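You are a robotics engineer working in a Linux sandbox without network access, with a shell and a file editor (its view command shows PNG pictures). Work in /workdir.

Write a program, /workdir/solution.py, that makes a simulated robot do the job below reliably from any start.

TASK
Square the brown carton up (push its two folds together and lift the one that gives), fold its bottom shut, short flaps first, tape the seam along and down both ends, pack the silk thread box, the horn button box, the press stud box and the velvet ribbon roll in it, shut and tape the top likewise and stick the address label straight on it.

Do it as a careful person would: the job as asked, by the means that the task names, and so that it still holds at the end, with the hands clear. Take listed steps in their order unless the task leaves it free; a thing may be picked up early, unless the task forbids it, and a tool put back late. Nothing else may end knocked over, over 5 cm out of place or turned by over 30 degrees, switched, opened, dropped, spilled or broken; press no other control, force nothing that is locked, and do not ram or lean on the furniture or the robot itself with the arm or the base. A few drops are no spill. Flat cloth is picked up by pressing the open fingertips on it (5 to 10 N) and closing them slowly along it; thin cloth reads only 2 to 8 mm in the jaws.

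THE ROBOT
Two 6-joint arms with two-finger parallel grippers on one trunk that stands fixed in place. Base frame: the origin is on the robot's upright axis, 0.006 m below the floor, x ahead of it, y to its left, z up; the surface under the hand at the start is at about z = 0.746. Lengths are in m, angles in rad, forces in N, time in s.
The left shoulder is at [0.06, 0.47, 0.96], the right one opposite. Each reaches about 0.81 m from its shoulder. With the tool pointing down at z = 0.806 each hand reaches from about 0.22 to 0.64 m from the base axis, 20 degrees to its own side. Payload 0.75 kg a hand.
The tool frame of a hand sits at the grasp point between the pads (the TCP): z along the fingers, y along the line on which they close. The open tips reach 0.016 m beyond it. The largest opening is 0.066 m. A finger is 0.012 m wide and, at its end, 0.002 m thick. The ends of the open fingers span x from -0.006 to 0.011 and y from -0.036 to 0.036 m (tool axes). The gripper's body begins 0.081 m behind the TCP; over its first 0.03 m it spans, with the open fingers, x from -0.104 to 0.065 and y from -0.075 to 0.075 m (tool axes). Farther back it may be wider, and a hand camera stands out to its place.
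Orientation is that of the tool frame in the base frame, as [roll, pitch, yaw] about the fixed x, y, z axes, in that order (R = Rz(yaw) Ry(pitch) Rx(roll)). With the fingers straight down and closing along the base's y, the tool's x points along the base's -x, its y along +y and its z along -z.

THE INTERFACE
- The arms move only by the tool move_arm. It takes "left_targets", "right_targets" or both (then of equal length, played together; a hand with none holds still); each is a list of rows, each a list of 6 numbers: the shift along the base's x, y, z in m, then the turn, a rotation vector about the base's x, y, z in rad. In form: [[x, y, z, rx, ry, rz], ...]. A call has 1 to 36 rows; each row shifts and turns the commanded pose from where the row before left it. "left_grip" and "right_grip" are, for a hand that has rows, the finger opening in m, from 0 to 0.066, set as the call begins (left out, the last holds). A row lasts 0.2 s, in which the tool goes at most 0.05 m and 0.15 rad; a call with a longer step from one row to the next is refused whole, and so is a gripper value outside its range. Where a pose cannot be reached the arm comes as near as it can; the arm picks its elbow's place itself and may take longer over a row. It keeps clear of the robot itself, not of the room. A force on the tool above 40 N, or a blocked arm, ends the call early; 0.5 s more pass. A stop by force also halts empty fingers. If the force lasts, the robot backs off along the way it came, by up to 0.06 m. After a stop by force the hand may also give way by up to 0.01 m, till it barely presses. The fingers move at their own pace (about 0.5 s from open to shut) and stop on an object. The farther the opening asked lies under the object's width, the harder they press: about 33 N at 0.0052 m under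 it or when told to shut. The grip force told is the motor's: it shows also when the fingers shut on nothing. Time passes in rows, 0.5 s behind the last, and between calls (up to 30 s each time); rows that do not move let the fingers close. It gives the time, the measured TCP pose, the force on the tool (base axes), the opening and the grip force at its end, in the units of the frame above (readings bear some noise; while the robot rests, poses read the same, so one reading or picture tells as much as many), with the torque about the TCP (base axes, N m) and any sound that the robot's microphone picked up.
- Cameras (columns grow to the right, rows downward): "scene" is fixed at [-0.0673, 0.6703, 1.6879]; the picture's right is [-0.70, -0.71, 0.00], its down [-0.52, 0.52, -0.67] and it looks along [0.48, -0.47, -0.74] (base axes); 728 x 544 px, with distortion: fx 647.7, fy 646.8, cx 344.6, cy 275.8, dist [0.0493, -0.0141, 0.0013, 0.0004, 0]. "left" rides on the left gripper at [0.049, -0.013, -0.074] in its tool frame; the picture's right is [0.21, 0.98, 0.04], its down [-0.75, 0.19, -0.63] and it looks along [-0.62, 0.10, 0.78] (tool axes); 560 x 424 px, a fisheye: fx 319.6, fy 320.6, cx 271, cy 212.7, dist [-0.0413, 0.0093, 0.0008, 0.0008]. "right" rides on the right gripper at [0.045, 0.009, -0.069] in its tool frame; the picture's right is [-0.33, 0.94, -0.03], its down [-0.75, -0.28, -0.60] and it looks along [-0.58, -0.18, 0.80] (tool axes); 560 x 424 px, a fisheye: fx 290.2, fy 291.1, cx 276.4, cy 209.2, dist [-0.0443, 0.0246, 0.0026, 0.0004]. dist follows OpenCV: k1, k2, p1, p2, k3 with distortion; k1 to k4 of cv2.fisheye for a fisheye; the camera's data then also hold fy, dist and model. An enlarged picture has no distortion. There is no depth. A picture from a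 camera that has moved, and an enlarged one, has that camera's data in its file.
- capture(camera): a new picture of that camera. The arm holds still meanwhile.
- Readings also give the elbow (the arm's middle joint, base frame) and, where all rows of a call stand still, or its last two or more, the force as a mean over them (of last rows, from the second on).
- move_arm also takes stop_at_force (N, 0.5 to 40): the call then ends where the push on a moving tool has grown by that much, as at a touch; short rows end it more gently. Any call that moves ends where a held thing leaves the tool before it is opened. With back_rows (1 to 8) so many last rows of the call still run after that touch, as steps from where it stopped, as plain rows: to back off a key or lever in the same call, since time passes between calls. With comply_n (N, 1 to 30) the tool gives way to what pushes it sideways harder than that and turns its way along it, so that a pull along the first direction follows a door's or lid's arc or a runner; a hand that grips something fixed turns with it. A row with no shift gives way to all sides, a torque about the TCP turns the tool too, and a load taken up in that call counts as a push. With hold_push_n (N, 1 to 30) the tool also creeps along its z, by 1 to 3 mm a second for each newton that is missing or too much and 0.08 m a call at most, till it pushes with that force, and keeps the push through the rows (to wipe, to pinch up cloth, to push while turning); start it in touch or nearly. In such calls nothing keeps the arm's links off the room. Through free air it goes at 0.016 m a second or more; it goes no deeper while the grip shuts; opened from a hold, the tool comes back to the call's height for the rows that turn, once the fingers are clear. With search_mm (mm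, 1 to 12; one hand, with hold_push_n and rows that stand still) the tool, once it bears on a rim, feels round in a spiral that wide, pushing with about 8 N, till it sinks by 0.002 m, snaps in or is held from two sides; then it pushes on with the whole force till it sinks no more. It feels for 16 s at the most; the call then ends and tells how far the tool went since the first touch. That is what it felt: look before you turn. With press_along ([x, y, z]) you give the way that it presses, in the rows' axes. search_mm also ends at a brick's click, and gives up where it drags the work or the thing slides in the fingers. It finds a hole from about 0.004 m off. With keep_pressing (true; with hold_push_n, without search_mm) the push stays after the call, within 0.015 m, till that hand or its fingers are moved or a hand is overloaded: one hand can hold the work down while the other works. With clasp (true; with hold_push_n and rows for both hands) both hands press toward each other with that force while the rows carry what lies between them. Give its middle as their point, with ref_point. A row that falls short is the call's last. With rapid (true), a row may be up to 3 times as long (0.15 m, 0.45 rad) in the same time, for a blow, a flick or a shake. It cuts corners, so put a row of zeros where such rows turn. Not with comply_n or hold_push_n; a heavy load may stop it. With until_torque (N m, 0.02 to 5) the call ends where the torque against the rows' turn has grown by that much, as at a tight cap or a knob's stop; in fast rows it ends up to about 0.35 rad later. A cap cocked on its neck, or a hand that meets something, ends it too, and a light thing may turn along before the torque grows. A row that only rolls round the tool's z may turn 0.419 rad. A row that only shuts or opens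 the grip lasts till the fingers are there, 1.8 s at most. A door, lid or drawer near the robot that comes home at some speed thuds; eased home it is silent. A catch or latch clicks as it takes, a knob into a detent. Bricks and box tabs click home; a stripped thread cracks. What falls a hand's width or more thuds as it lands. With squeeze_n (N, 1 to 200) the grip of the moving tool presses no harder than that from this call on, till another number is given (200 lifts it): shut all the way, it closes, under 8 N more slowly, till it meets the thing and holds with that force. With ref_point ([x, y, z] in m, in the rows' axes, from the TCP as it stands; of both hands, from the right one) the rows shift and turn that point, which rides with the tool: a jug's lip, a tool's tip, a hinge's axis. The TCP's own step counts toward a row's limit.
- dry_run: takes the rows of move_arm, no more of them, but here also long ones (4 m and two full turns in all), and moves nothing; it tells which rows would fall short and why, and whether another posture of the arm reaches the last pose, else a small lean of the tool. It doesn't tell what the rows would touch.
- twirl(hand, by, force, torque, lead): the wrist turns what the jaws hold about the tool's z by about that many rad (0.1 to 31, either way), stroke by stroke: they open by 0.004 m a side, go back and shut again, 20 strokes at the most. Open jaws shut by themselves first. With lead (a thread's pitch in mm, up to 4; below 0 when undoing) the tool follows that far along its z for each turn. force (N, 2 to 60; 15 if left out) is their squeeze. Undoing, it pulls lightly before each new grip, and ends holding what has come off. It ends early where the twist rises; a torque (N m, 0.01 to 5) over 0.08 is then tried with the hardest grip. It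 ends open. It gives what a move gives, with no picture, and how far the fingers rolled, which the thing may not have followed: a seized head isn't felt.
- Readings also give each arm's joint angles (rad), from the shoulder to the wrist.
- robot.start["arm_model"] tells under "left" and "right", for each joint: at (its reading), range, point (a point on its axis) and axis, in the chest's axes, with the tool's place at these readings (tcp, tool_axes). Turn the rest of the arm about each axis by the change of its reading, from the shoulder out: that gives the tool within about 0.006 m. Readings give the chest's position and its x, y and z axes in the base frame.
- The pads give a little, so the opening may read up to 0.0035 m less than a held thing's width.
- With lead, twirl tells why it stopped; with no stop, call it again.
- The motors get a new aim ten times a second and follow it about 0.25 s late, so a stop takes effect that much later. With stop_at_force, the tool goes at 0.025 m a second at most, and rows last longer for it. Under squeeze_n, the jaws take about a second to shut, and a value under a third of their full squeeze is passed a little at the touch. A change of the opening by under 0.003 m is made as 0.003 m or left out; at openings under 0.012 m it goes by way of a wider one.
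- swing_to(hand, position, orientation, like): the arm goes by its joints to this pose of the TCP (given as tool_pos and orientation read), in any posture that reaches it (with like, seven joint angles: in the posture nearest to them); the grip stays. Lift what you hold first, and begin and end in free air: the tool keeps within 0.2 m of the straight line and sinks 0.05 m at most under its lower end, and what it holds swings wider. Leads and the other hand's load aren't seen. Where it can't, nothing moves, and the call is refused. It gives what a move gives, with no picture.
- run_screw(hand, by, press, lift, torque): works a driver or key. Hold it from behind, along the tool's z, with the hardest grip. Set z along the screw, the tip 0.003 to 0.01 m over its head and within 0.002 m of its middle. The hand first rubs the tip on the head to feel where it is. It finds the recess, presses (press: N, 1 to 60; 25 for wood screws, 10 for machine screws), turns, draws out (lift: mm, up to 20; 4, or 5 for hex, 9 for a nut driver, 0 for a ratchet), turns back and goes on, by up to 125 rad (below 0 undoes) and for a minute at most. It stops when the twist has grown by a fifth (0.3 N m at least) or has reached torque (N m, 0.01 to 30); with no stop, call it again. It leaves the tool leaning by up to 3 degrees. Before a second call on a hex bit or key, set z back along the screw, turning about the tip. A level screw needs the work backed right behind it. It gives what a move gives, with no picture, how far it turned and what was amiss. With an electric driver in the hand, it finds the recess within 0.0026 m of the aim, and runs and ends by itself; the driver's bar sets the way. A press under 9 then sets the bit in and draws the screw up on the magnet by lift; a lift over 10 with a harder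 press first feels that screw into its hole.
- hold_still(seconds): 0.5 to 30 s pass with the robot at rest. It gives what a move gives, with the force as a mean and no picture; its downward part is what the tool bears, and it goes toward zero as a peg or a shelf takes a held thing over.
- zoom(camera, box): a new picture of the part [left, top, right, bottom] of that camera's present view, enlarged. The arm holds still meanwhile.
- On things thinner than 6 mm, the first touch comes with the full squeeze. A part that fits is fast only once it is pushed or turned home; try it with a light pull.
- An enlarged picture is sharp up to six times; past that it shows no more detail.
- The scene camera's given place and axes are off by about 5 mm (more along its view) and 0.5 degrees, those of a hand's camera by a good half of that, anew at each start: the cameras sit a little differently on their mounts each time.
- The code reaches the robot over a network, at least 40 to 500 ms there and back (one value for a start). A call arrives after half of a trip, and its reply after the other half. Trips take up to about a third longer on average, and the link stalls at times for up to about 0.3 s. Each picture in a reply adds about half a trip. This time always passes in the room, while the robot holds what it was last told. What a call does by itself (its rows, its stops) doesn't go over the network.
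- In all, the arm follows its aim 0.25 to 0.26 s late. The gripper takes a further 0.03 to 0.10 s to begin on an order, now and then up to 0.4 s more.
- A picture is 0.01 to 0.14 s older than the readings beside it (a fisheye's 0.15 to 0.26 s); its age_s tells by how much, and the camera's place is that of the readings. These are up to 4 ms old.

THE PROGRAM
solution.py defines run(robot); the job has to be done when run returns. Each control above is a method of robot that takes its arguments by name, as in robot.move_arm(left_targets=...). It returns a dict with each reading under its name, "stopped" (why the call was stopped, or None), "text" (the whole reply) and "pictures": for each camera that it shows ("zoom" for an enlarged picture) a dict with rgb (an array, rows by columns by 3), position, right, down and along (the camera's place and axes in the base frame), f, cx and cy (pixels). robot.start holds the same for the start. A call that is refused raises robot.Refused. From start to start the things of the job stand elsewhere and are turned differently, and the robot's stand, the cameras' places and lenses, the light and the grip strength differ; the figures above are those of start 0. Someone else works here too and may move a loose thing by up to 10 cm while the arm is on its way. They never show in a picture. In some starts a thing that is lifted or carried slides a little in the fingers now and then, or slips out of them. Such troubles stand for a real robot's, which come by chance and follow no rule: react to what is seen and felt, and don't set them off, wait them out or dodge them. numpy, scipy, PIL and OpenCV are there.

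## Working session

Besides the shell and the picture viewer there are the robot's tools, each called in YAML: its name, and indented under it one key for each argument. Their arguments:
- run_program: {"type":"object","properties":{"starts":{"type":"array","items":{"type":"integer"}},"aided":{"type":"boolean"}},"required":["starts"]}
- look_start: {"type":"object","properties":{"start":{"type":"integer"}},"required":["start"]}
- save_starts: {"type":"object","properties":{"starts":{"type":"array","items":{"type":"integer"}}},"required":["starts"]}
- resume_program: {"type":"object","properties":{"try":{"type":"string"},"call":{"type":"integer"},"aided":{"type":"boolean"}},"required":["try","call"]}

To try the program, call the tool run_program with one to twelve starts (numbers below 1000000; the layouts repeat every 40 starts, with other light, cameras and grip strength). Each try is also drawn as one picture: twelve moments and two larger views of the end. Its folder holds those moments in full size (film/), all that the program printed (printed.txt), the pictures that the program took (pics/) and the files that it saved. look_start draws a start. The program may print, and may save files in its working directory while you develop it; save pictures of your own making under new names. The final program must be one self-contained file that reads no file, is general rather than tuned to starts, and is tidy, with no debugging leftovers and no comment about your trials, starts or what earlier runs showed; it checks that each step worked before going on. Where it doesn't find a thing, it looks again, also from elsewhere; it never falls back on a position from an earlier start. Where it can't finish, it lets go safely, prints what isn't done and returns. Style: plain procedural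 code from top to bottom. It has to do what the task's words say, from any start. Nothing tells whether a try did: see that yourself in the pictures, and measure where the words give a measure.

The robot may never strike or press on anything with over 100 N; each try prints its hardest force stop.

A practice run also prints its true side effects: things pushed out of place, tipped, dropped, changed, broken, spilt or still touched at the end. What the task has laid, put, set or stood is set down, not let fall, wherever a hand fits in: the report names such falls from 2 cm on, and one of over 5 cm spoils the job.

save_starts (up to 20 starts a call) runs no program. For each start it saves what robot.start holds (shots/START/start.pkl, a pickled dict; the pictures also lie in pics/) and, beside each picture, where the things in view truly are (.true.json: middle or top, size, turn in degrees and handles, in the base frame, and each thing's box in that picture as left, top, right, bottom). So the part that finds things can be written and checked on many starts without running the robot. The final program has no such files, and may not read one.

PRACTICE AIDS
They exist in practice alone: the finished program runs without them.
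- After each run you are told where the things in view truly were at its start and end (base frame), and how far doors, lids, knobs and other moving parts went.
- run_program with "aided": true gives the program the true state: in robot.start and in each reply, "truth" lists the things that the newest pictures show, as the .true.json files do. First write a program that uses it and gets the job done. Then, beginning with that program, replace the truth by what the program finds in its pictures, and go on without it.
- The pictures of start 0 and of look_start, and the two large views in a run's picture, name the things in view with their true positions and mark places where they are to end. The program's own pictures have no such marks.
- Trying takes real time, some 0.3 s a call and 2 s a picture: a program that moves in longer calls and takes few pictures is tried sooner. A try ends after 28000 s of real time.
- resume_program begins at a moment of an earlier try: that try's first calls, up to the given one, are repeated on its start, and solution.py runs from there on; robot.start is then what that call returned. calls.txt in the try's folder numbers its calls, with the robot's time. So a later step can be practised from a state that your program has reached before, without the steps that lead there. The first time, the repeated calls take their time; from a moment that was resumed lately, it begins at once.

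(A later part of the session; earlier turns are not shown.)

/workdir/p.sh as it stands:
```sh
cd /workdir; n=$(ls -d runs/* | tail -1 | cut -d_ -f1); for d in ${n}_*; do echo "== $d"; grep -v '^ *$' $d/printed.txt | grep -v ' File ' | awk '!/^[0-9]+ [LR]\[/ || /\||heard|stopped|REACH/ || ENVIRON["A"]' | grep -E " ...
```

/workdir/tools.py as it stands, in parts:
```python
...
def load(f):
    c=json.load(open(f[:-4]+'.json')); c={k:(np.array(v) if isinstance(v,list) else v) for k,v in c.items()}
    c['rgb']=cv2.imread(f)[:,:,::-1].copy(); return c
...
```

```bash
cd /workdir && sed -n 330,672p src/5_job.py
```

```text
        poses = right_way(option)
        return min(gap("right", poses[-1:], swept, 0.066) + 0.004,
                   flap_margin("right", 3, poses, angles[3], 0.066, touch=("walls", FLAPS[1])))

    options = ((across, k @ spin(Y, pitch) @ spin(X, bank) @ frame(-Z, sign * X)) for bank, pitch, across, sign in
               product((8, 14, 0), (-12, -6, 0, 8), (-0.02, -0.03, -0.01, 0.005), (1, -1)))
    option = choose("hold the short flaps down", options, right_margin, 0.01)
    right = right_way(option)
    beside = arm_blocks("right", posture("right", *right[-1]), 0.066)
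    ways = (flap_way(1, (np.zeros(3), k @ tool(tilt, -90 + turn, roll)), angles[1]) for tilt, turn, roll in
            product((50, 60, 40, 70), (0, -20, 20, -40, 40), (0, 180, 90, -90)))
    left = choose("fold the left flap", ways, lambda way: min(
        flap_margin("left", 1, way, angles[1], touch=("walls",)), gap("left", way[7::2], beside)), 0.012)
    travel("right", *right[0], 0.066)
    travel("left", *left[0], 0.0)
    move(left[1:7], right[1:7], step=0.012)
    move(left[7:], right[7:-1], step=0.012)
    go("right", *right[-1], step=0.008)
    move(left=[left[8], left[0]], step=0.02)
    note_flaps({1: 95, 3: 95})


def fold_shut():
    """Fold the short flaps in, then the long ones over them, and crease those."""
    find_carton()
    fold_short_flaps()
    first = arc(S["flaps"][0] - 22, 48)

    def clear_of_right(side, option):
        return gap(side, flap_way(0, option, first[::4]), resting("right")) if side == "left" else 1.0

    plan = plan_long_flaps(95, {"left": (-115, -135, -90, -70), "right": (45, 20, 70, 0, 90)}, (0, 0.03, 0.06), clear_of_right)
    left = flap_way(0, plan["left"], first)
    right = flap_way(2, plan["right"], arc(S["flaps"][2] - 22, 48))
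    travel("left", *left[0])
    move(left=left[1:], step=0.012)
    note_flaps({0: 45})
    wait(8)
    shift("right", -aim("right")[1][:, 2] * 0.05 + Z * 0.07, step=0.012)
    travel("right", *right[0], 0.0)
    move(right=right[1:], step=0.012)
    ways = {side: flap_way(i, plan[side], arc(48, 95))[2:] for side, i in zip(SIDES, (0, 2))}
    move(**ways, step=0.008)
    wait(10)
    move(ways["left"][6::-6] + left[:1], ways["right"][6::-6] + right[:1], step=0.02)
    note_flaps({0: 50, 1: 87, 2: 50, 3: 87})
    rest("right", "left")
    find_carton()


# ---------------------------------------------------------------- taping

def gun_grasp():
    g, m = S["gun"]
    return g + m @ HANDLE, m @ tool(30, 0, 180)


def take_gun():
    p, m = gun_grasp()
    travel("right", p + Z * 0.09, m, 0.05)
    find_gun()
    p, m = gun_grasp()
    go("right", p + Z * 0.05, m)
    settle("right")
    go("right", p, step=0.008)
    if not 0.017 < grip("right", 0.0, squeeze_n=200) < 0.027:
        raise Trouble("the tape gun's handle was missed")
    g, axes = S["gun"]
    sagged = p, axes @ tool(33, 0, 180)
    hold("right", S["room"].pop("gun"), sagged)
    S["roller"] = sagged[1].T @ (g + axes @ ROLLER - p), sagged[1].T @ axes
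    move(right=[(p + Z * 0.03, m)], step=0.006)
    shift("right", Z * 0.1)


def put_gun_back():
    p, m = gun_grasp()
    travel("right", p + Z * 0.1, m)
    go("right", p + Z * 0.03)
    settle("right")
    go("right", p, step=0.006)
    grip("right", 0.05)
    hold("right")
    S["room"]["gun"] = gun_blocks(*S["gun"])
    shift("right", Z * 0.09)


def roller_at(along, up, lean):
    """The hand's pose for the roller's middle at a place over the seam (mm), the handle trailing by lean."""
    c, k = S["carton"]
    offset, gun = S["roller"]
    m = k @ spin(X, lean) @ np.column_stack([-Z, -Y, -X]) @ gun.T
    return c + k @ [0, along / 1000, LID + up / 1000] - m @ offset, m


def roll_on(*stops, step=0.006):
    """Lead the roller through stops; tells what was heard."""
    move(right=[roller_at(*stop) for stop in stops], step=step, turn=0.06)
    return str(S["reply"].get("heard") or "")


def tape():
    """Lay one strip up the right end, along the seam and down the left end, while the left hand holds the carton."""
    take_gun()
    c, k = S["carton"]
    top = c + Z * LID
    end = (HALF[1] + CARD / 2 + ROLLER_RADIUS) * 1000

    def press_down(what, options, opening, stops, lift):
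        gun = [b for stop in stops for b in arm_blocks("right", posture("right", *roller_at(*stop)), 0.022)]
        p, m = choose(what, options, lambda at: margin("left", [(at[0] + Z * lift, at[1]), at, (at[0] - Z * 0.005, at[1])], opening,
                                                       touch=("walls",), skip=FLAPS, beside=gun))
        travel("left", p + Z * lift, m, opening)
        settle("left")
        go("left", p - Z * 0.006, step=0.008)
        pin("left", 10)

    travel("right", *roller_at(-end - 40, -30, 0))
    find_roller()
    press_down("hold the flaps shut", [(top + k @ [0, y, 0], k @ tool(tilt, -90 + turn, roll)) for y, turn, tilt, roll in
                                       product((0.05, 0.065, 0.08), (0, 12, -12), (30, 40, 20, 50), (0, 180))],
               0.066, [(-end, -30, 0), (-30, 12, 0)], 0.075)
    note_carton(c, k, [90] * 4)
    roll_on((-end - 12, -40, 0))
    settle("right")
    for depth in range(4, 33, 4):
        if "rip" in roll_on((depth - end, -40, 0)):
            break
    roll_on((depth + 3 - end, -40, 0), (depth + 3 - end, -12, 0))
    roll_on((-end - 4, -6, 0), (-end - 4, 26, 0), (-100, 26, 0), step=0.01)
    roll_on((-100, 1, 0), (-30, 1, 0))
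    unpin("left")
    press_down("hold the carton down", [(top + k @ [x, y, 0], k @ tool(tilt, turn, roll)) for y, x, tilt, turn, roll in
                                        product((0.02, 0.045, 0.07), (0.056, 0.064), (40, 50, 30, 60, 70), (-135, -120, -150, -105), (180, 0, 90, -90))],
               0.0, [(-30, 12, 0), (20, 12, -10), (60, 12, -20), (110, 12, -30), (end, -40, -55)], 0.03)
    roll_on((20, 1, -10), (60, 1, -20), (112, 2, -30))
    roll_on((end + 10, 26, -45), (end + 20, 15, -55), (end + 16, -14, -55), step=0.01)
    settle("right")
    for depth in range(4, 41, 4):
        if "rip" in roll_on((end - depth, -14, -55)):
            break
    roll_on((end - depth - 3, -14, -55), (end - depth - 3, -42, -55))
    for lean in (-35, -25, -18):
        if "snap" in roll_on((end - depth + 4, -42, lean)):
            break
    roll_on((end + 25, -42, lean), (end + 25, 50, lean), (0, 70, -10), (-end, 70, 0), step=0.02)
    unpin("left")
    put_gun_back()


# ---------------------------------------------------------------- turning over and packing

def turn_over():
    """Clasp the carton by its ends and roll it over with the right hand, about the left fingertips."""
    c, k = S["carton"]
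    floor = S["board"][0][2]
    tall = c[2] + LID - floor
    axle = np.r_[c[:2], floor + tall / 2]
    goal, goal_axes = S["place"]
    goal = np.r_[goal[:2], axle[2]]

    def stages(yaw):
        """The axle's middle, the carton's axes, how far it is lifted and how far it is rolled."""
        high, mid = (axle + goal) / 2 + Z * 0.1, heading_of(goal_axes[:, 0]) + yaw
        up = [(axle + (high - axle) * t, spin(Z, heading_of(k[:, 0]) * (1 - u) + mid * u), u, 0) for t, u in ((0, 0), (0.4, 0), (0.7, 0.4), (1, 1))]
        down = [(goal + (high - goal) * t, spin(Z, mid - yaw * (1 - u)), u, 180) for t, u in ((0.7, 0.4), (0.4, 0), (0, 0))]
        return up + [(high, spin(Z, mid), 1, a) for a in range(30, 181, 30)] + down

    def way(side, option):
        yaw, tilt, turn, roll = option
        if side == "left":
            poses = [(p + m[:, 1] * (HALF[1] + 0.005), m @ tool(tilt, -90 + turn, roll)) for p, m, _, _ in stages(yaw)]
        else:
            poses = [(p - m[:, 1] * (HALF[1] + 0.006 - 0.004 * u), m @ tool(tilt + (90 - tilt) * u, 90, roll + turn * a)) for p, m, u, a in stages(yaw)]
        out = 0.018 if side == "left" else -0.018
        (a, first), (b, last) = poses[0], poses[-1]
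        return [(a + k[:, 1] * out, first), *poses, (b + goal_axes[:, 1] * out * 1.5, last)]

    def score(side, option):
        near = [[(p, m @ spin(Y, a), np.r_[HALF, tall / 2])] for p, m, _, a in stages(option[0])]
        return margin(side, way(side, option), 0.06 * (side == "right"), near=[near[0], *near, near[-1]], skip=CARTON)

    plan = None
    for yaw in (-20, -35, -10, 0):
        options = {"left": [(yaw, *v) for v in product((50, 60, 40, 70), (0, 15, -15, 30, -30), (0, 180, 90, -90))],
                   "right": [(yaw, *v) for v in product((50, 60, 42), (1, -1), (0, 180))]}
        try:
            plan = choose_pair("turn the carton over", options, way, score, 0.06)
            break
        except Trouble:
            continue
    if plan is None:
        raise Trouble("there is no room to turn the carton over")
    ways = {side: way(side, plan[side]) for side in SIDES}
    travel("left", *ways["left"][0], 0.0)
    travel("right", *ways["right"][0], 0.06)
    settle(*SIDES)
    clasped = {side: [pushing(side, *at, stage[1][:, 1] * sign * 9) for at, stage in zip(ways[side][1:], stages(yaw))]
               for side, sign in zip(SIDES, (-1, 1))}
    move(**{side: [ways[side][1], clasped[side][0]] for side in SIDES}, step=0.005)
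    move(**{side: clasped[side][1:4] for side in SIDES}, step=0.01, turn=0.07)
    move(**{side: clasped[side][4:-3] for side in SIDES}, turn=0.1)
    move(**{side: clasped[side][-3:] for side in SIDES}, step=0.008, turn=0.07)
    move(**{side: ways[side][-2:] for side in SIDES}, step=0.006)
    note_carton(np.r_[goal[:2], floor + LID], goal_axes, [0] * 4)


def fetch(name):
    """Get one of the goods into the right hand; the left one brings it over if it lies too far."""
    def handy():
        return max(grasp_margin("right", name, at) for at in list(grasps(name))[:10 * (6 if "roll" in name else 1)]) > 0.008

    if not handy():
        pick("left", name)
        spots = board_spots(lambda p: max(np.linalg.norm(p - SHOULDER["left"]) - 0.03, np.linalg.norm(p - SHOULDER["right"])))
        set_down("left", name, spots[:250], handy)
        rest("left")
    pick("right", name)


def pack(name, x, y):
    """Set one of the goods down on the carton's floor, at a place given in its axes."""
    fetch(name)
    c, k = S["carton"]
    spot = c + k @ [x, y, 2 * CARD - LID]

    def way(m):
        p, m = lowered("right", spot, m)
        inward = k @ [-x, -y, 0] * 0.3
        return [(p + inward + Z * 0.19, m), (p + inward + Z * 0.1, m), (p + inward / 2 + Z * 0.05, m), (p + Z * 0.03, m), (p, m)]

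    leans = sorted(product(range(-30, 31, 5), repeat=2), key=np.linalg.norm)
    options = [k @ spin(Z, turn) @ spin(X, bank) @ spin(Y, pitch) @ S["held"]["right"][0][1].T for (pitch, bank), turn in product(leans, (0, 180))]

    def score(m):
        return min(margin("right", way(m), width("right") + 0.012, touch=S["room"]),
                   margin("right", way(m), width("right") + 0.012, touch=("board",)) + 0.008)

    poses = way(choose(f"pack the {name}", options, score, 0.012))
    travel("right", *poses[0])
    move(right=poses[1:3], step=0.02)
    settle("right")
    move(right=poses[3:], step=0.008)
    let_go("right", name)
    move(right=[(poses[-1][0] - poses[-1][1][:, 2] * 0.025, poses[-1][1]), *poses[1::-1]], step=0.015)


# ---------------------------------------------------------------- the label

def stick_label():
    """Peel the label off its feeder with the left hand, lay it along the seam and press it on with the right."""
    edge, b = find_label()
    c, k = S["carton"]
    top = c + Z * LID

    def taking(option):
        tilt, turn, roll = option
        m = b @ spin(Y, tilt) @ tool(90, turn, roll)
        p = edge + b[:, 0] * 0.014
        return [(p - m[:, 2] * 0.04 + Z * 0.05, m), (p - m[:, 2] * 0.035, m), (p, m), (p + Z * 0.04 - b[:, 0] * 0.012, m), (p + Z * 0.11, m)]

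    def laying(option):
        tilt, turn, roll = option
        m = k @ spin(Z, -90) @ spin(Y, tilt) @ tool(90, turn, roll)
        return [(top + k @ [0, y, z], m) for y, z in ((0.055, 0.11), (0.055, 0.06), (0.055, 0.016), (0.1, 0.022), (0.13, 0.07))]

    options = [((take, turn, roll), (lay, turn, roll)) for turn, take, lay, roll in product((0, -15, 15, -30), (20, 28, 36), (35, 42, 50, 28), (90, -90))]
    take, lay = choose("stick the label on", options, lambda both: min(
        margin("left", taking(both[0]), 0.024, touch=("label", "feeder")),
        margin("left", laying(both[1]), 0.012, touch=CARTON)))
    poses = taking(take)
    travel("left", *poses[0], 0.024)
    go("left", *poses[1])
    settle("left")
    go("left", *poses[2], step=0.006)
    grip("left", 0.0, squeeze_n=200)
    move(left=poses[3:], step=0.005)
    del S["room"]["label"]
    p, m = aim("left")
    hold("left", [block(p, b @ spin(Y, take[0] + 15), (0, -38, -10), (105, 38, 10))])
    poses = laying(lay)
    travel("left", *poses[0])
    settle("left")
    move(left=poses[1:3], step=0.006)
    hold("left")

    def dab(y, m):
        return [(top + k @ [0, y, z], m) for z in (0.04, -0.01, 0.04)]

    m = choose("press the label on", (k @ tool(*v) for v in product((20, 30, 10), (90, 60, 120, 30), (0, 180, 90, -90))),
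               lambda m: margin("right", dab(-0.01, m)[:2], touch=CARTON, beside=resting("left")))
    travel("right", *dab(-0.01, m)[0], 0.0)
    go("right", top + k @ [0, -0.01, 0], step=0.008)
    pin("right", 8)
    grip("left", 0.012)
    move(left=poses[3:], step=0.005)
    rest("left")
    unpin("right")
    for y in (0.015, 0.04, 0.06, -0.035):
        move(right=dab(y, m), step=0.01)


def job(stage):
    S["held"] = {side: [] for side in SIDES}
    S["load"] = {side: skin([]) for side in SIDES}
    if stage("survey"):
        for side in SIDES:
            take_up(side)
        survey()
        S["place"] = work_place()
    if stage("room"):
        make_room()
    if stage("square"):
        find_flat()
        S["lying"] = square_up()
        S["room"]["walls"] = [tube_block(*S["lying"])]
        rest("left")
    if stage("stand"):
        stand_up(*find_lying(*S["lying"]))
    if stage("fold1"):
        fold_shut()
    if stage("tape1"):
        tape()
    if stage("turn"):
        find_carton()
        turn_over()
    if stage("splay"):
        find_carton()
        splay_flaps()
        rest("left")
    for name, (x, y) in zip(GOODS, ((0, -0.066), (0.036, 0), (0, 0.066), (-0.036, 0))):
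        if stage(name.split()[0]):
            find_carton()
            pack(name, x, y)
    if stage("fold2"):
        fold_shut()
    if stage("tape2"):
        tape()
    if stage("label"):
        find_carton()
        stick_label()
        rest("right")
    stage("end")
```

```bash
cd /workdir && cat dev/aid.py dev/h.py dev/cam.py dev/dry.py dev/t.py r.py mont.py tools.py
```

```text
def tblock(n):
    t=S['T'][n]; return [(np.array(t['centre']),rot(Z*t['yaw']*D),np.array(t['size'])/2)]
def survey():
    o,B=S['board']=tboard(); S['gun']=gunframe()
    S['room']={'board':[block(o,B,(-200,-600,-100),(600,600,0))],'feeder':[block(o,B,(42,240,0),(165,360,76))],'label':[block(o,B,(22,262,72),(137,338,77))],
      'leaflet':[block(o+B@[0.2,0,-0.012],B@rot(Y*30*D),(0,-280,0),(100,340,300))],'gun':gun_blocks(*gunframe())}
    if not DRY and any(n not in S['T'] for n in GOODS+('brown carton left wall',)): rest(*SIDES); cap(); cap('left')
    for n in GOODS:
        if n not in S['T']: S['T'][n]=dict(centre=o+B@[0.09,0.41,0.014],yaw=0,size=[.07,.042,.028]); print('MISSING',n)
        S['room'][n]=tblock(n)
    find_flat()
def find_flat():
    if 'brown carton left wall' in S['T']: S['flat']=flat()
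    else: o,B=S['board']; S['flat']=o+B@[0.005,0.18,0],B
    S['room']['walls']=[block(*S['flat'],(-126,-362,0),(126,0,12))]
def find_good(name,side):
    if not DRY:
        cap(side); old=S['room'][name][0]; S['room'][name]=tblock(name)
        if 'roll' in name: c,k,h=S['room'][name][0]; S['room'][name]=[(c,old[1],h)]
        say(name,'off',((S['room'][name][0][0]-old[0])*1000).round(),'tilt',S['T'][name]['tilt'])
def find_lying(c,k):
    if DRY: return c,k
    cap(); c2,K=tcarton(); say('lying off',((c2-c)*1000).round()); return c2,spin(Z,heading_of(K[:,1])-90)@spin(Y,-90)
def find_carton():
    if DRY: return
    cap(); c0,k0=S['carton']; c,K=tcarton(); k=spin(Z,heading_of(K[:,1])-90); up=K[2,2]>0
    fl=[ang(n+(' bottom' if up else ' top')) if f"brown carton {n} {'bottom' if up else 'top'} flap" in S['T'] else 0 for n in (('back','left','front','right') if up else ('front','left','back','right'))]
    say('carton off',(k0.T@(c-c0)*1000).round(),round(heading_of(k[:,0])-heading_of(k0[:,0])),'up',K[2,2].round(3),np.round(fl)); note_carton(c,k,fl)
def find_gun():
    if DRY: return
    cap('right'); t=S['T']['red tape gun']; S['gun']=np.r_[t['centre'][:2],S['board'][0][2]],spin(Z,t['yaw'])
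def find_roller(keep=True):
    if DRY: return
    if keep: cap('right')
    t=S['T']['red tape gun']; p,m=pose('right'); G0=m@S['roller'][1]
    h=np.array(t['handles'][0]) if 'handles' in t else None
    def res(v):
        G=rot(v)@G0; r=[np.arccos(G[2,2])-t['tilt']*D,np.cross(G[:,0],[np.cos(t['yaw']*D),np.sin(t['yaw']*D),0])[2],*(v*0.02)]
        if h is not None: r+=list((h-t['centre']-G@[-0.094,-0.017,0])/0.095)
        else: r+=list(np.cross(G[:,1],G0[:,1])*0.2)
        return r
    s=least_squares(res,np.zeros(3)); G=rot(s.x)@G0; R=t['centre']+G@[0.141,-0.051,0]
    d=np.degrees(rotvec(G0.T@G)).round().astype(int); c,K=S['carton']
    say('gun slip',d,'roller',(K.T@(R-c-Z*LID)*1000).round().astype(int),'off',(K.T@(R-p-m@S['roller'][0])*1000).round().astype(int),'H' if h is not None else '')
    if keep: S['roller']=m.T@(R-p),m.T@G
def find_label():
    o,B=S['board']
    if DRY or 'address label' not in S['T']: return o+B@[0.023,0.3,0.075],B
    return np.array(S['T']['address label']['centre'])-B[:,0]*0.057,B
STAGES='survey room square stand fold1 tape1 turn splay silk horn press velvet fold2 tape2 label end'.split()
class Done(Exception): pass
def staged(first='survey',last='end'):
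    def stage(n):
        if STAGES.index(n)<STAGES.index(first): return False
        S['robot'].dump(); print('STAGE',n,'at',S['robot'].n)
        if STAGES.index(n)>STAGES.index(last): raise Done
        return True
    try: job(stage)
    except Done: pass
_choose=choose
def choose(what,options,score,enough=0.015,least=0.002):
    t=time.time(); b=_choose(what,options,score,enough,least); s=score(b)
    if s<enough or time.time()-t>3: print(f'   TIGHT {what}: {s*1000:.0f} ({time.time()-t:.0f}s)')
    return b
_margin=margin; CALLS=[]
def margin(side,poses,opening=0.0,near=None,**o):
    v=_margin(side,poses,opening,near,**o); CALLS.append((v,side,poses,opening,near,o)); del CALLS[:-1500]; return v
def explain(side,poses,opening,near,o):
    global LOW,HIGH
    out=[]; bad=0
    for j,at in enumerate(poses):
        lo,hi=LOW,HIGH; LOW,HIGH=lo-9,hi+9; q=posture(side,*at); LOW,HIGH=lo,hi
        if q is None: d=np.linalg.norm(at[0]-at[1]@(Z*HAND+TIP)-SHOULDER[side]); out.append(f'far{d*1000:.0f}'); bad=max(bad,d-0.59); continue
        s=np.minimum(q-LOW,HIGH-q); c={f'q{s.argmin()}={q[s.argmin()]:.2f}':slack(q)}; sk=set(S['room'])
        c['robot']=clearance(side,q,opening,skip=sk,beside=o.get('beside',()))
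        if near: c['near']=clearance(side,q,opening,skip=sk,near=near[j])
        for n in S['room']:
            if n not in o.get('skip',()): c[n]=clearance(side,q,opening,skip=sk-{n},touch=o.get('touch',()))
        n=min(c,key=c.get); out.append(f'{n}:{c[n]*1000:.0f}' if c[n]<0.012 else f'({q[3]:.1f},{q[4]:.1f},{q[5]:.1f})'); bad=max(bad,0.012-c[n])
    return bad,side[0]+' z'+str(poses[0][1][:,2].round(2))+' '+' '.join(out)
def why(n=3):
    for side in SIDES:
        for b,t in sorted(explain(*c[1:]) for c in CALLS if c[1]==side)[:n]: print('   WHY',t)
_choose2=choose
def choose(what,options,score,enough=0.015,least=0.002):
    if not isinstance(options,type(x for x in ())) or 'flaps' not in what and 'turn the' not in what: CALLS.clear()
    try: b=_choose2(what,options,score,enough,least)
    except Trouble:
        if os.environ.get('W'): why()
        raise
    finally: CALLS.clear()
    if os.environ.get('W') and score(b)<enough: why(1)
    return b
_move=move
def slowly(n):
    """split the next moves into single poses, for n calls"""
    global move
    left=[n]
    def f(l=None,r=None,**k):
        l=k.pop('left',l); r=k.pop('right',r)
        if k.get('step')==0.045: return _move(l,r,**k)
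        for i in range(len(l or r)):
            _move(l and [l[i]],r and [r[i]],**k); left[0]-=1
            if left[0]==0: peek(S['carton'][0]+Z*0.08,0.13); raise Done
        return True
    move=f

import pickle, os, time, traceback
np.set_printoptions(precision=4,suppress=True,linewidth=200)
D=DEG
DOWN=np.diag([-1.,1,-1])
VERB=[1]
class Wrap:
    def __init__(s,r,n): s.r=r; s.n=n; s.Refused=r.Refused; s.start=r.start; s.f=open('state.pkl','wb'); s.last=None; s.mid=False
    def dump(s):
        if s.last and VERB[0]:
            r=S['reply']; k,kw=s.last; o=''
            for h in SIDES:
                if h+'_targets' in kw or kw.get('hand')==h:
                    a,b=pose(h); p,m=aim(h)
                    o+=f"{h[0].upper()}{(a*1000).round().astype(int)} e{((a-p)*1000).round().astype(int)} {np.degrees(np.linalg.norm(rotvec(b@m.T))):.0f}d F{np.round(r[h+'_contact_force']).astype(int)} g{r[h+'_grip_width']*1000:.1f} "
            if o and not s.mid: print(s.n,' '.join(o.split()),r['stopped'] or '','REACH' if 'out of reach' in r['text'] else '',*[f'{k}: {v}' for k,v in r.items() if not k.startswith(('left_','right_','chest')) and 'allow' not in k and 'stop' not in k and k not in('stopped','text','time','arm_model','truth','pictures')],tline())
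        s.last=None
        d={k:v for k,v in S.items() if k not in('robot','shots')}; d['reply']={k:v for k,v in d['reply'].items() if k not in('pictures','truth')}
        pickle.dump((s.n,d),s.f); s.f.flush()
    def __getattr__(s,k):
        def f(**kw):
            s.dump(); assert not S['reply'].get('stopped') or S.get('stops_ok'); s.n+=1; r=getattr(s.r,k)(**kw); s.last=(k,kw); s.mid=len(kw.get('left_targets',kw.get('right_targets',[])))==36 and not r['stopped']; truth(r); return r
        return f
def truth(r):
    S.setdefault('T',{}).update({t['name']:t for t in r.get('truth',[])})
    for t in r.get('truth',[]):
        if t['name'].endswith('wall'): S['wall']=180-t['now'] if 'back' in t['name'] else t['now']
def tline():
    o=f"| W{wall():.1f} "; T=S['T']
    for n in sorted(T):
        t=T[n]
        if 'now' in t:
            if abs(t['now'])>2.5 and 'wall' not in n: o+=''.join(w[0] for w in n.split()[2:4]).upper()+f"={t['now']:.0f} "
        elif n in('brown carton','red tape gun')[:S.get('tn',1)]: o+=f"{n.split()[-1][0]}{[round(1000*v) for v in t.get('centre',t.get('top'))]} y{t.get('yaw'):.0f} t{t.get('tilt')} ".replace(', ',',')
    if o==S.get('tline'): return ''
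    S['tline']=o
    return o
def say(*a):
    S['robot'].dump(); print('  ',*a,tline())
def run(robot):
    n=0; S['reply']=robot.start
    for s in SIDES: S[s]={}; reset_aim(s)
    if RESUME:
        n=int(RESUME[1]); f=open(f'/workdir/runs/{RESUME[0]}/state.pkl','rb')
        while True:
            i,d=pickle.load(f)
            if i==n: break
        if 'r' in d:
            for s in SIDES: p,m=d.pop(s); reset_aim(s,(p+m@TIP,m))
            d.pop('r')
        S.update(d); S['reply']=robot.start
    else: S['cam']={k:v for k,v in robot.start['pictures']['scene'].items() if k!='rgb'}
    S['robot']=Wrap(robot,n); truth(robot.start)
    try: main(S['robot'])
    except Exception: S['robot'].dump(); print("\n".join(l for l in traceback.format_exc().split("\n") if l.startswith("  File") or not l.startswith(" "))[-500:])
    finally: S['robot'].dump(); print('END',S['robot'].n,round(S['reply']['time'])); print(' '*3000)
def peek(p,half=0.2):
    c=S['cam']; uv=project(c,p); h=half*c['f']/np.dot(np.array(p)-c['position'],c['along'])
    w=h*4/3; u=np.clip(uv[0],w,728-w); v=np.clip(uv[1],h,544-h)
    return S['robot'].zoom(camera='scene',box=[int(max(0,u-w)),int(max(0,v-h)),int(min(728,u+w)),int(min(544,v+h))])
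def cap(c='scene'): return S['robot'].capture(camera=c)
def variant(starts):
    b=np.array(S['T']['black project board']['centre'][:2])
    P={0:(.469,-.283),1:(.419,-.157),2:(.42,-.164),3:(.522,-.234),4:(.483,-.283),5:(.483,-.093),6:(.469,-.148),7:(.45,-.178),8:(.485,-.198),9:(.441,-.153),10:(.464,-.194),11:(.482,-.305),12:(.403,-.207),13:(.39,-.405),14:(.479,-.331),15:(.482,-.172),16:(.479,-.136),17:(.504,-.105),18:(.456,-.226),19:(.458,-.123)}
    return int(np.argmin([np.linalg.norm(b-P[s]) for s in starts]))
def wall(): return S['wall']
def ang(n): return S['T'][f'brown carton {n} flap']['now']
def tboard():
    b=S['T']['black project board']; return np.array(b['centre'])+Z*0.006,rot(Z*(b['yaw']+90)*D)
def tcarton():
    """middle of the walls; axes: x front->back wall, y right->left wall, z toward the bottom flaps"""
    c={k:np.array(S['T'][('brown carton '+k).strip()]['centre']) for k in('','back wall','left wall','right wall')}
    y=unit(c['left wall']-c['right wall']); x=c['back wall']-c['']; x=unit(x-y*(x@y))
    return sum(c.values())/4,np.column_stack([x,y,np.cross(x,y)])
def flat():
    t=S['T']['brown carton left wall']; i=S['T']['brown carton inside']; C=rot(Z*(i['yaw']+90)*D)
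    o=np.array(t['centre'])+C@[0,0.075,0]; o[2]=S['T']['black project board']['foot_top_z'][1]
    return o,C
def sync():
    for s in SIDES: take_up(s)
def cstate():
    c,K=tcarton(); say('carton',(c*1000).round(),'x',K[:,0].round(2),'z',K[:,2].round(2))
def qs(side,p,m): print(side,posture(side,p,m))
def gunframe():
    o,B=tboard(); return o+B@[0.007,-0.321,0],B@rot(Z*10*D)
def lean(tilt, heading=90):
    """The direction that is tilt degrees from straight down, toward a heading."""
    t, h = tilt * DEG, heading * DEG
    return np.array([np.sin(t) * np.cos(h), np.sin(t) * np.sin(h), -np.cos(t)])


def lab():
    t=S['T']['address label']; say('label',t['centre'],t['yaw'],t['tilt'],t['foot_top_z'])


def project(cam, pts):
    d = np.asarray(pts, float) - cam["position"]
    x, y, z = d @ cam["right"], d @ cam["down"], d @ cam["along"]
    k = cam.get("dist")
    if cam.get("model") == "fisheye":
        r = np.hypot(x, y) + 1e-12
        t = np.minimum(np.arctan2(r, z), 1.6)
        s = t * (1 + k[0] * t ** 2 + k[1] * t ** 4 + k[2] * t ** 6 + k[3] * t ** 8) / r
        x, y = x * s, y * s
    else:
        z = np.maximum(z, 1e-3)
        x, y = x / z, y / z
        if k is not None:
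            r = np.minimum(x * x + y * y, 1.2)
            s = 1 + k[0] * r + k[1] * r ** 2 + k[4] * r ** 3
            x, y = (x * s + 2 * k[2] * x * y + k[3] * (r + 2 * x * x),
                    y * s + k[2] * (r + 2 * y * y) + 2 * k[3] * x * y)
    return np.stack([cam["cx"] + cam["f"] * x, cam["cy"] + cam.get("fy", cam["f"]) * y], -1)
import sys,os,io,contextlib,json,glob
os.chdir('/tmp'); G={}; exec(compile(open('/workdir/solution.py').read(),'/workdir/solution.py','exec'),G); globals().update(G)
class Fake:
    class Refused(Exception): pass
    def __init__(s,start):
        if RESUME:
            f=open(f'/workdir/runs/{RESUME[0]}/state.pkl','rb')
            while True:
                i,d=pickle.load(f)
                if i==int(RESUME[1]): break
            s.start=d.get('reply',d.get('r'))
        else:
            s.start=pickle.load(open(f'/workdir/shots/{start}/start.pkl','rb')); s.start['truth']=sum([(lambda t:t if isinstance(t,list) else t['things'])(json.load(open(f))) for f in glob.glob(f'/workdir/shots/{start}/pics/*.true.json')],[])
        s.r=dict(s.start,stopped=None,text=''); s.cmd={}
    def put(s,h,p,m,near):
        s.cmd[h]=p,m; s.r[h+'_tool_pos']=p; s.r[h+'_orientation']=Rotation.from_matrix(m).as_euler('xyz')
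        lo,hi=G['LOW'],G['HIGH']; G['LOW'],G['HIGH']=lo-1,hi+1; q=posture(h,p+m@TIP,m); G['LOW'],G['HIGH']=lo,hi
        if q is not None: s.r[h+'_joint angles']=np.insert(q*MIRROR[h],2,0)
    def move_arm(s,**k):
        s.r=dict(s.r)
        for h in SIDES:
            if h+'_targets' in k:
                p,m=s.cmd.get(h,(S[h]['sent'][0]-S[h]['sent'][1]@TIP,S[h]['sent'][1]))
                for r in k[h+'_targets']: p=p+r[:3]; m=rot(r[3:])@m
                s.put(h,p,m,S[h]['q']); n=len(k[h+'_targets'])
                if h+'_grip' in k:
                    w=0.003; tip=p+m@TIP
                    if 'gun' in S and np.linalg.norm(tip-gun_grasp()[0])<0.01: w=0.0216
                    for g in GOODS:
                        if g in S.get('room',{}) and distance(tip[None],S['room'][g])<0: w=2*S['room'][g][0][2][1]
                    s.r[h+'_grip_width']=max(w,k[h+'_grip'])
        s.r['time']+=0.2*n+0.8
        return s.r
    def swing_to(s,hand,position,orientation,like):
        s.r=dict(s.r); s.put(hand,np.array(position),Rotation.from_euler('xyz',orientation).as_matrix(),np.delete(like,2)*MIRROR[hand]); return s.r
    def __getattr__(s,k): return lambda **kw:s.r
o=io.StringIO(); G['DRY']=True; G['lead']=lambda *a:np.zeros(6)
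with contextlib.redirect_stdout(o): run(Fake(int(sys.argv[1]) if len(sys.argv)>1 else 7))
t=o.getvalue().strip().split('\n'); print('\n'.join(l[:200] for l in (t if os.environ.get('V') else [l for l in t[-12:] if 'File' not in l or ' in ' in l and not any(w in l for w in (' run',' main',' staged',' job',' choose'))] if any('Trouble' in l or 'Error' in l for l in t) else t[-1:]) if '^^' not in l))
def main(robot):
    find_carton(); c,k=S['carton']
    A=[-22,-10,0,4,8,12,16,22,30,45]
    L=flap_way(1,(k[:,0]*-0.004,k@tool(35,-90,0)),A); R=flap_way(3,(k[:,0]*0.004,k@tool(35,90,0)),A)
    travel('right',*R[0],0.0); travel('left',*L[0],0.0)
    move(L[1:4],R[1:4],step=0.012)
    for a,b in zip(L[4:],R[4:]): move([a],[b])
    move(L[:1:-2]+L[:1],R[:1:-2]+R[:1])
    find_carton()
    plan = plan_long_flaps(-105, {"left": (-90, -70, -50, -105), "right": (90, 110, 70, 135)}, (0.0, 0.03, 0.06))
    A=[22,0,-10,-20,-30,-45,-60]
    L=flap_way(0,plan['left'],A); R=flap_way(2,plan['right'],A)
    travel('right',*R[0],0.0); travel('left',*L[0],0.0)
    move(L[1:4],R[1:4],step=0.012)
    for a,b in zip(L[4:],R[4:]): move([a],[b])
import sys
def rep(f,*pairs):
    s=open('/workdir/'+f).read()
    for a,b in zip(pairs[::2],pairs[1::2]):
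        if s.count(a)!=1: print('!!',s.count(a),'matches:',a[:70]); continue
        s=s.replace(a,b)
    open('/workdir/'+f,'w').write(s)
def fun(f,new):
    """replace top-level functions by name (or append)"""
    import re
    s=open('/workdir/'+f).read()
    for part in re.split(r'\n\n\n(?=def )',new.strip('\n')):
        name=re.match(r'def (\w+)',part).group(1); m=re.search(r'^def '+name+r'\(.*?(?=\n\n\n|\n?\Z)',s,re.S|re.M)
        s=s[:m.start()]+part+s[m.end():] if m else s.rstrip('\n')+'\n\n\n'+part+'\n'
    open('/workdir/'+f,'w').write(s)
J='src/5_job.py'
import sys
from PIL import Image, ImageDraw
import os
def mont(files,out,cols=3,w=None):
    ims=[Image.open(f).convert('RGB') for f in files]
    if w: ims=[i.resize((w,int(i.height*w/i.width)),Image.LANCZOS) for i in ims]
    W=max(i.width for i in ims);H=max(i.height for i in ims)
    rows=(len(ims)+cols-1)//cols
    m=Image.new('RGB',(W*cols,H*rows))
    d=ImageDraw.Draw(m)
    for k,i in enumerate(ims):
        m.paste(i,((k%cols)*W,(k//cols)*H)); d.text(((k%cols)*W+3,(k//cols)*H+3),os.path.basename(files[k])[:-4],fill=(255,255,0))
    m.save(out)
if __name__=='__main__':
    mont(sys.argv[3:],'pics/m.png',int(sys.argv[1]),int(sys.argv[2]) or None)
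import json,cv2,numpy as np,sys,glob,pickle,os
np.set_printoptions(precision=4,suppress=True,linewidth=220)
exec(open('/workdir/dev/kin.py').read()); exec(open('/workdir/dev/cam.py').read())
def load(f):
    c=json.load(open(f[:-4]+'.json')); c={k:(np.array(v) if isinstance(v,list) else v) for k,v in c.items()}
    c['rgb']=cv2.imread(f)[:,:,::-1].copy(); return c
def ortho(c,o,ex,ey,xr,yr,res):
    xs=np.arange(xr[0],xr[1],res); ys=np.arange(yr[1],yr[0],-res)
    P=np.array(o)+xs[None,:,None]*np.array(ex)+ys[:,None,None]*np.array(ey)
    uv=project(c,P).astype(np.float32)
    return cv2.remap(c['rgb'],uv[...,0],uv[...,1],cv2.INTER_CUBIC)
def grid(im,xr,yr,res,st=0.02):
    im=im.copy()
    for x in np.arange(np.ceil(xr[0]/st)*st,xr[1],st):
        u=int(round((x-xr[0])/res)); cv2.putText(im,f'{x*1000:.0f}',(u-10,12),0,0.35,(255,255,0),1)
        for y in np.arange(np.ceil(yr[0]/st)*st,yr[1],st):
            v=int(round((yr[1]-y)/res)); cv2.drawMarker(im,(u,v),(0,255,255),cv2.MARKER_CROSS,5); cv2.putText(im,f'{y*1000:.0f}',(2,v+3),0,0.35,(255,255,0),1)
    return im
def save(im,f='/workdir/pics/m.png'): cv2.imwrite(f,np.ascontiguousarray(im[:,:,::-1]))
def gam(im,g=0.6): return (255*(im/255.)**g).astype(np.uint8)
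def jac(side,q):
    J=np.zeros((6,6)); _,_,p,m=fk(side,q)
    for i in range(6):
        d=np.zeros(6); d[i]=1e-6; _,_,p2,m2=fk(side,q+d); J[:3,i]=(p2-p)/1e-6; J[3:,i]=rotvec(m2@m.T)/1e-6
    return J
```

View /workdir/start0/pics/000_scene.png

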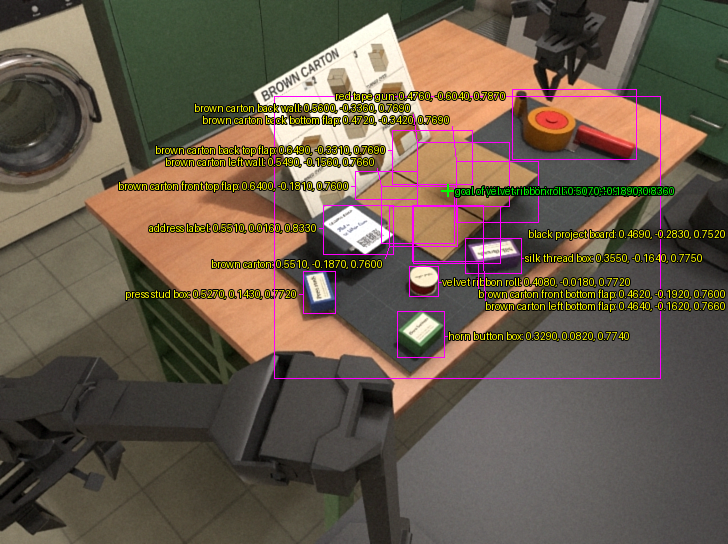

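```bash
cd /workdir && sh p.sh . 24; for r in 063 064 069; do echo == $r; grep -v '^ *$' runs/${r}_start9/printed.txt | sed -E "s/ g0.0//g; s/ [0-9]d//g; s/\[ +/[/g; s/ +/ /g" | cut -c1-190 | tail -22 | grep '|'; done
```

```text
== runs/070_start9
 carton off [-4. -7. 0.] 2 up 1.0 [-1. 0. 0. -0.] 
31 L[322 -79 976] e[0 1 1] F[-5 11 -2] R[470 -246 977] e[-2 1 1] F[13 3 1] | W81.5 c[331,-203,869] y-50 t90 
33 L[325 -86 976] e[-2 1 0] F[-6 12 -4] R[466 -241 976] e[0 -1 1] F[14 1 2] | W81.4 c[333,-211,869] y-45 t90 LB=4 RB=5 
34 L[327 -88 976] e[-3 2 1] F[-6 14 -2] R[464 -239 977] e[1 -2 2] F[13 1 2] | W80.8 c[333,-212,869] y-44 t90 LB=7 RB=8 
35 L[330 -91 976] e[-2 2 1] F[-6 12 -3] R[461 -234 975] e[0 -1 1] F[14 2 1] | W68.7 c[324,-220,869] y-32 t90 LB=6 RB=7 
36 L[335 -96 974] e[-1 2 2] F[-7 13 -2] R[458 -229 974] e[2 0 1] F[13 2 1] | W59.3 c[326,-216,869] y-24 t90 LB=5 RB=6 
37 L[340 -100 968] e[0 3 1] F[-6 13 -2] R[454 -224 971] e[2 0 1] F[13 3 1] | W51.8 c[329,-211,869] y-17 t90 LB=5 RB=6 
38 L[346 -108 958] e[-1 1 2] F[-6 13 -1] R[443 -212 962] e[1 1 1] F[12 3 2] | W41.3 c[334,-205,869] y-6 t90 LB=3 RB=4 
39 L[308 -63 1020] e[0 1 -1] F[0 0 -4] R[484 -263 1023] e[-1 0 1] F[-9 -1 -3] | W64.4 c[345,-215,869] y-8 t90 
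 carton off [1. 16. 0.] 41 up 1.0 [-1. 2. -1. 1.] 
 TIGHT turn the long flaps: 6 (0s)
43 L[395 -84 994] e[-3 -4 15] F[4 -15 6] R[375 -220 982] e[-1 1 3] F[9 7 2] | W76.4 c[366,-226,874] y-11 t92 BB=-8 FB=-6 
44 L[398 -75 992] e[-2 -5 13] F[6 -16 5] R[372 -228 985] e[-2 4 5] F[10 8 5] | W82.5 c[366,-230,877] y-17 t93 BB=-15 BT=4 FB=-8 
45 L[399 -64 986] e[-2 -4 9] F[6 -16 3] R[371 -237 982] e[-1 5 4] F[10 8 3] | W84.9 c[367,-235,874] y-17 t91 BB=-29 BT=5 FB=-9 
46 L[398 -55 981] e[-4 -5 9] F[4 -16 2] R[369 -246 977] e[-2 5 4] F[10 9 2] | W91.0 c[366,-237,869] y-21 t90 BB=-36 FB=-12 
47 L[400 -44 972] e[-5 -5 9] F[3 -14 4] R[367 -255 973] e[-2 7 10] F[6 7 8] | W91.0 c[366,-237,869] y-21 t90 BB=-48 FB=-19 
48 L[403 -32 961] e[-2 -2 10] F[4 -11 3] R[366 -264 958] e[-2 7 7] F[8 8 4] | W93.3 c[362,-247,869] y-24 t90 BB=-63 FB=-22 FT=4 
END 48 118
== 063
24 R[455 -111 980] e[2 0 7] F[12 11 7] g2.5 | W78.6 c[326,-195,880] y-51 t89 
25 R[455 -111 978] e[2 0 5] F[12 10 4] g30.2 | W78.5 c[321,-187,869] y-51 t90 
32 L[359 -109 934] e[4 -1 14] F[2 -5 10] R[421 -190 925] e[-2 4 5] F[1 0 9] | W87.0 c[329,-195,869] y-53 t90 BB=-3 LB=77 RB=78 
== 064
51 R[403 -110 874] e[1 -1 3] F[1 0 5] | W87.3 c[349,-215,869] y-56 t90 LB=134 RB=76 
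52 R[402 -110 864] e[0 -2 2] F[1 0 5] | W87.3 c[337,-192,869] y-54 t90 LB=117 RB=76 
53 R[406 -108 863] e[3 1 11] F[2 1 11] | W87.2 c[335,-187,870] y-54 t90 LB=114 RB=76 
55 R[409 -120 1017] e[1 -2 2] F[0 0 -4] | W87.4 c[334,-186,869] y-54 t90 LB=75 RB=76 
61 L[496 -83 970] e[78 47 50] F[20 18 21] R[369 -157 929] e[-10 1 9] F[-20 -19 21] | W89.9 c[380,-170,868] y-53 t91 BB=12 BT=19 FB=11 FT=-11 LB=76 RB=76 
== 069
34 L[330 -84 977] e[-2 2 2] F[-4 10 1] R[441 -218 977] e[0 -1 1] F[8 3 -1] g65.9 | W81.4 c[330,-209,870] y-48 t90 LB=6 RB=5 
35 L[336 -93 974] e[-3 2 1] F[-4 9 1] R[436 -210 976] e[1 0 2] F[10 4 2] g65.9 | W63.5 c[305,-225,869] y-31 t90 RB=6 
```

```bash
cd /workdir && python3 - <<'E'
import pickle
f=open('runs/068_start9/state.pkl','rb')
while True:
    i,d=pickle.load(f)
    if i==26: break
for n,t in d['T'].items():
    if 'carton' in n: print({k:v for k,v in t.items() if k not in('box','boxes')})
E
grep -v '^ *$' runs/068_start9/printed.txt | sed -E "s/ g0.0//g; s/ [0-9]d//g; s/\[ +/[/g; s/ +/ /g" | cut -c1-190 | grep '|' | head -12
```

```text
{'name': 'brown carton', 'centre': [0.331, -0.204, 0.869], 'size': [0.21, 0.101, 0.004], 'yaw': -50.0, 'tilt': 90, 'foot_top_z': [0.819, 0.92]}
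{'name': 'brown carton inside', 'top': [0.39, -0.155, 0.914], 'size': [0.198, 0.138], 'yaw': -50.0}
{'name': 'brown carton front bottom flap', 'centre': [0.331, -0.204, 0.958], 'handles': [[0.309, -0.178, 0.988]], 'moves': 'turns', 'axis': [-0.64, 0.77, 0.0], 'pivot': [0.331, -0.204, 0.92], 'now': 0.1, 'shut_open': [90.0, 0.0]}
{'name': 'brown carton left bottom flap', 'centre': [0.328, -0.082, 0.954], 'handles': [[0.349, -0.069, 0.984]], 'moves': 'turns', 'axis': [0.85, 0.52, 0.0], 'pivot': [0.328, -0.082, 0.916], 'now': 0.0, 'shut_open': [90.0, 0.0]}
{'name': 'brown carton back bottom flap', 'centre': [0.462, -0.123, 0.958], 'handles': [[0.484, -0.149, 0.988]], 'moves': 'turns', 'axis': [0.64, -0.77, 0.0], 'pivot': [0.462, -0.123, 0.92], 'now': -0.7, 'shut_open': [90.0, 0.0]}
{'name': 'brown carton left wall', 'centre': [0.328, -0.082, 0.869], 'moves': 'turns', 'axis': [0.0, 0.0, 1.0], 'pivot': [0.393, -0.044, 0.869], 'now': 81.5, 'shut_open': [90.0, 0.0]}
{'name': 'brown carton right bottom flap', 'centre': [0.352, -0.187, 0.815], 'handles': [[0.323, -0.175, 0.793]], 'moves': 'turns', 'axis': [0.04, 0.37, -0.93], 'pivot': [0.39, -0.191, 0.815], 'now': -0.0, 'shut_open': [90.0, 0.0]}
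{'name': 'brown carton back wall', 'centre': [0.462, -0.123, 0.869], 'moves': 'turns', 'axis': [0.0, 0.0, 1.0], 'pivot': [0.528, -0.205, 0.869], 'now': 98.5, 'shut_open': [90.0, 0.0]}
{'name': 'brown carton right wall', 'centre': [0.465, -0.246, 0.869], 'moves': 'turns', 'axis': [0.0, 0.0, 1.0], 'pivot': [0.4, -0.283, 0.869], 'now': 81.5, 'shut_open': [90.0, 0.0]}
{'name': 'brown carton left top flap', 'centre': [0.328, -0.082, 0.785], 'handles': [[0.328, -0.082, 0.755]], 'moves': 'turns', 'axis': [-0.85, -0.52, 0.0], 'pivot': [0.328, -0.082, 0.823], 'now': 0.0, 'shut_open': [90.0, 0.0]}
{'name': 'brown carton front top flap', 'centre': [0.538, -0.082, 0.745], 'handles': [[0.568, -0.084, 0.745]], 'moves': 'turns', 'axis': [-0.05, -1.0, 0.0], 'pivot': [0.5, -0.081, 0.745], 'now': 0.0, 'shut_open': [90.0, 0.0]}
{'name': 'brown carton right top flap', 'centre': [0.465, -0.246, 0.785], 'handles': [[0.465, -0.246, 0.755]], 'moves': 'turns', 'axis': [0.85, 0.52, 0.0], 'pivot': [0.465, -0.246, 0.823], 'now': -0.0, 'shut_open': [90.0, 0.0]}
{'name': 'brown carton back top flap', 'centre': [0.462, -0.123, 0.781], 'handles': [[0.462, -0.123, 0.751]], 'moves': 'turns', 'axis': [-0.64, 0.77, 0.0], 'pivot': [0.462, -0.123, 0.819], 'now': 0.3, 'shut_open': [90.0, 0.0]}
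1 L[415 263 982] e[0 0 -1] F[0 0 2] g65.9 | W2.0 c[449,-78,745] y-93 t0 
8 L[425 27 747] e[20 19 3] F[-7 28 13] R[402 -336 745] e[10 -16 0] F[1 -20 4] | W2.0 c[456,-81,745] y-94 t0 
9 L[415 35 787] e[2 8 -7] F[7 -4 -6] R[400 -271 859] e[2 -2 2] F[-1 -5 -3] | W63.1 c[446,-73,766] y-94 t11 
10 L[417 33 942] e[6 6 4] F[1 6 -3] R[407 -110 876] e[1 -6 -4] F[-8 -12 -2] | W135.0 c[449,-9,843] y-98 t70 
12 L[423 42 791] e[10 12 -4] F[1 5 4] R[406 -178 900] e[2 0 11] F[-1 -3 7] | W84.4 c[451,-67,771] y-96 t14 
13 L[416 61 791] e[0 2 -2] F[5 -6 -6] | W80.3 c[451,-63,745] y-96 t0 
14 R[400 -217 890] e[-1 1 0] F[6 5 -3] | W68.2 c[451,-63,745] y-96 t0 
21 R[347 -76 890] e[3 2 0] F[-2 -6 4] g3.2 | W57.9 c[453,-40,746] y-98 t2 BB=-11 
22 R[472 -135 1006] e[-1 0 2] F[-13 -9 -7] g2.5 | W78.6 c[342,-218,908] y-50 t89 
23 R[471 -134 974] e[-1 1 10] F[10 10 9] g2.5 | W78.6 c[341,-216,878] y-51 t89 
24 R[454 -109 967] e[0 2 3] F[-11 -10 -4] g2.5 | W81.5 c[332,-205,871] y-50 t90 
25 R[452 -108 965] e[-2 3 1] F[-11 -11 -4] g30.2 | W81.5 c[331,-204,869] y-50 t90 
```

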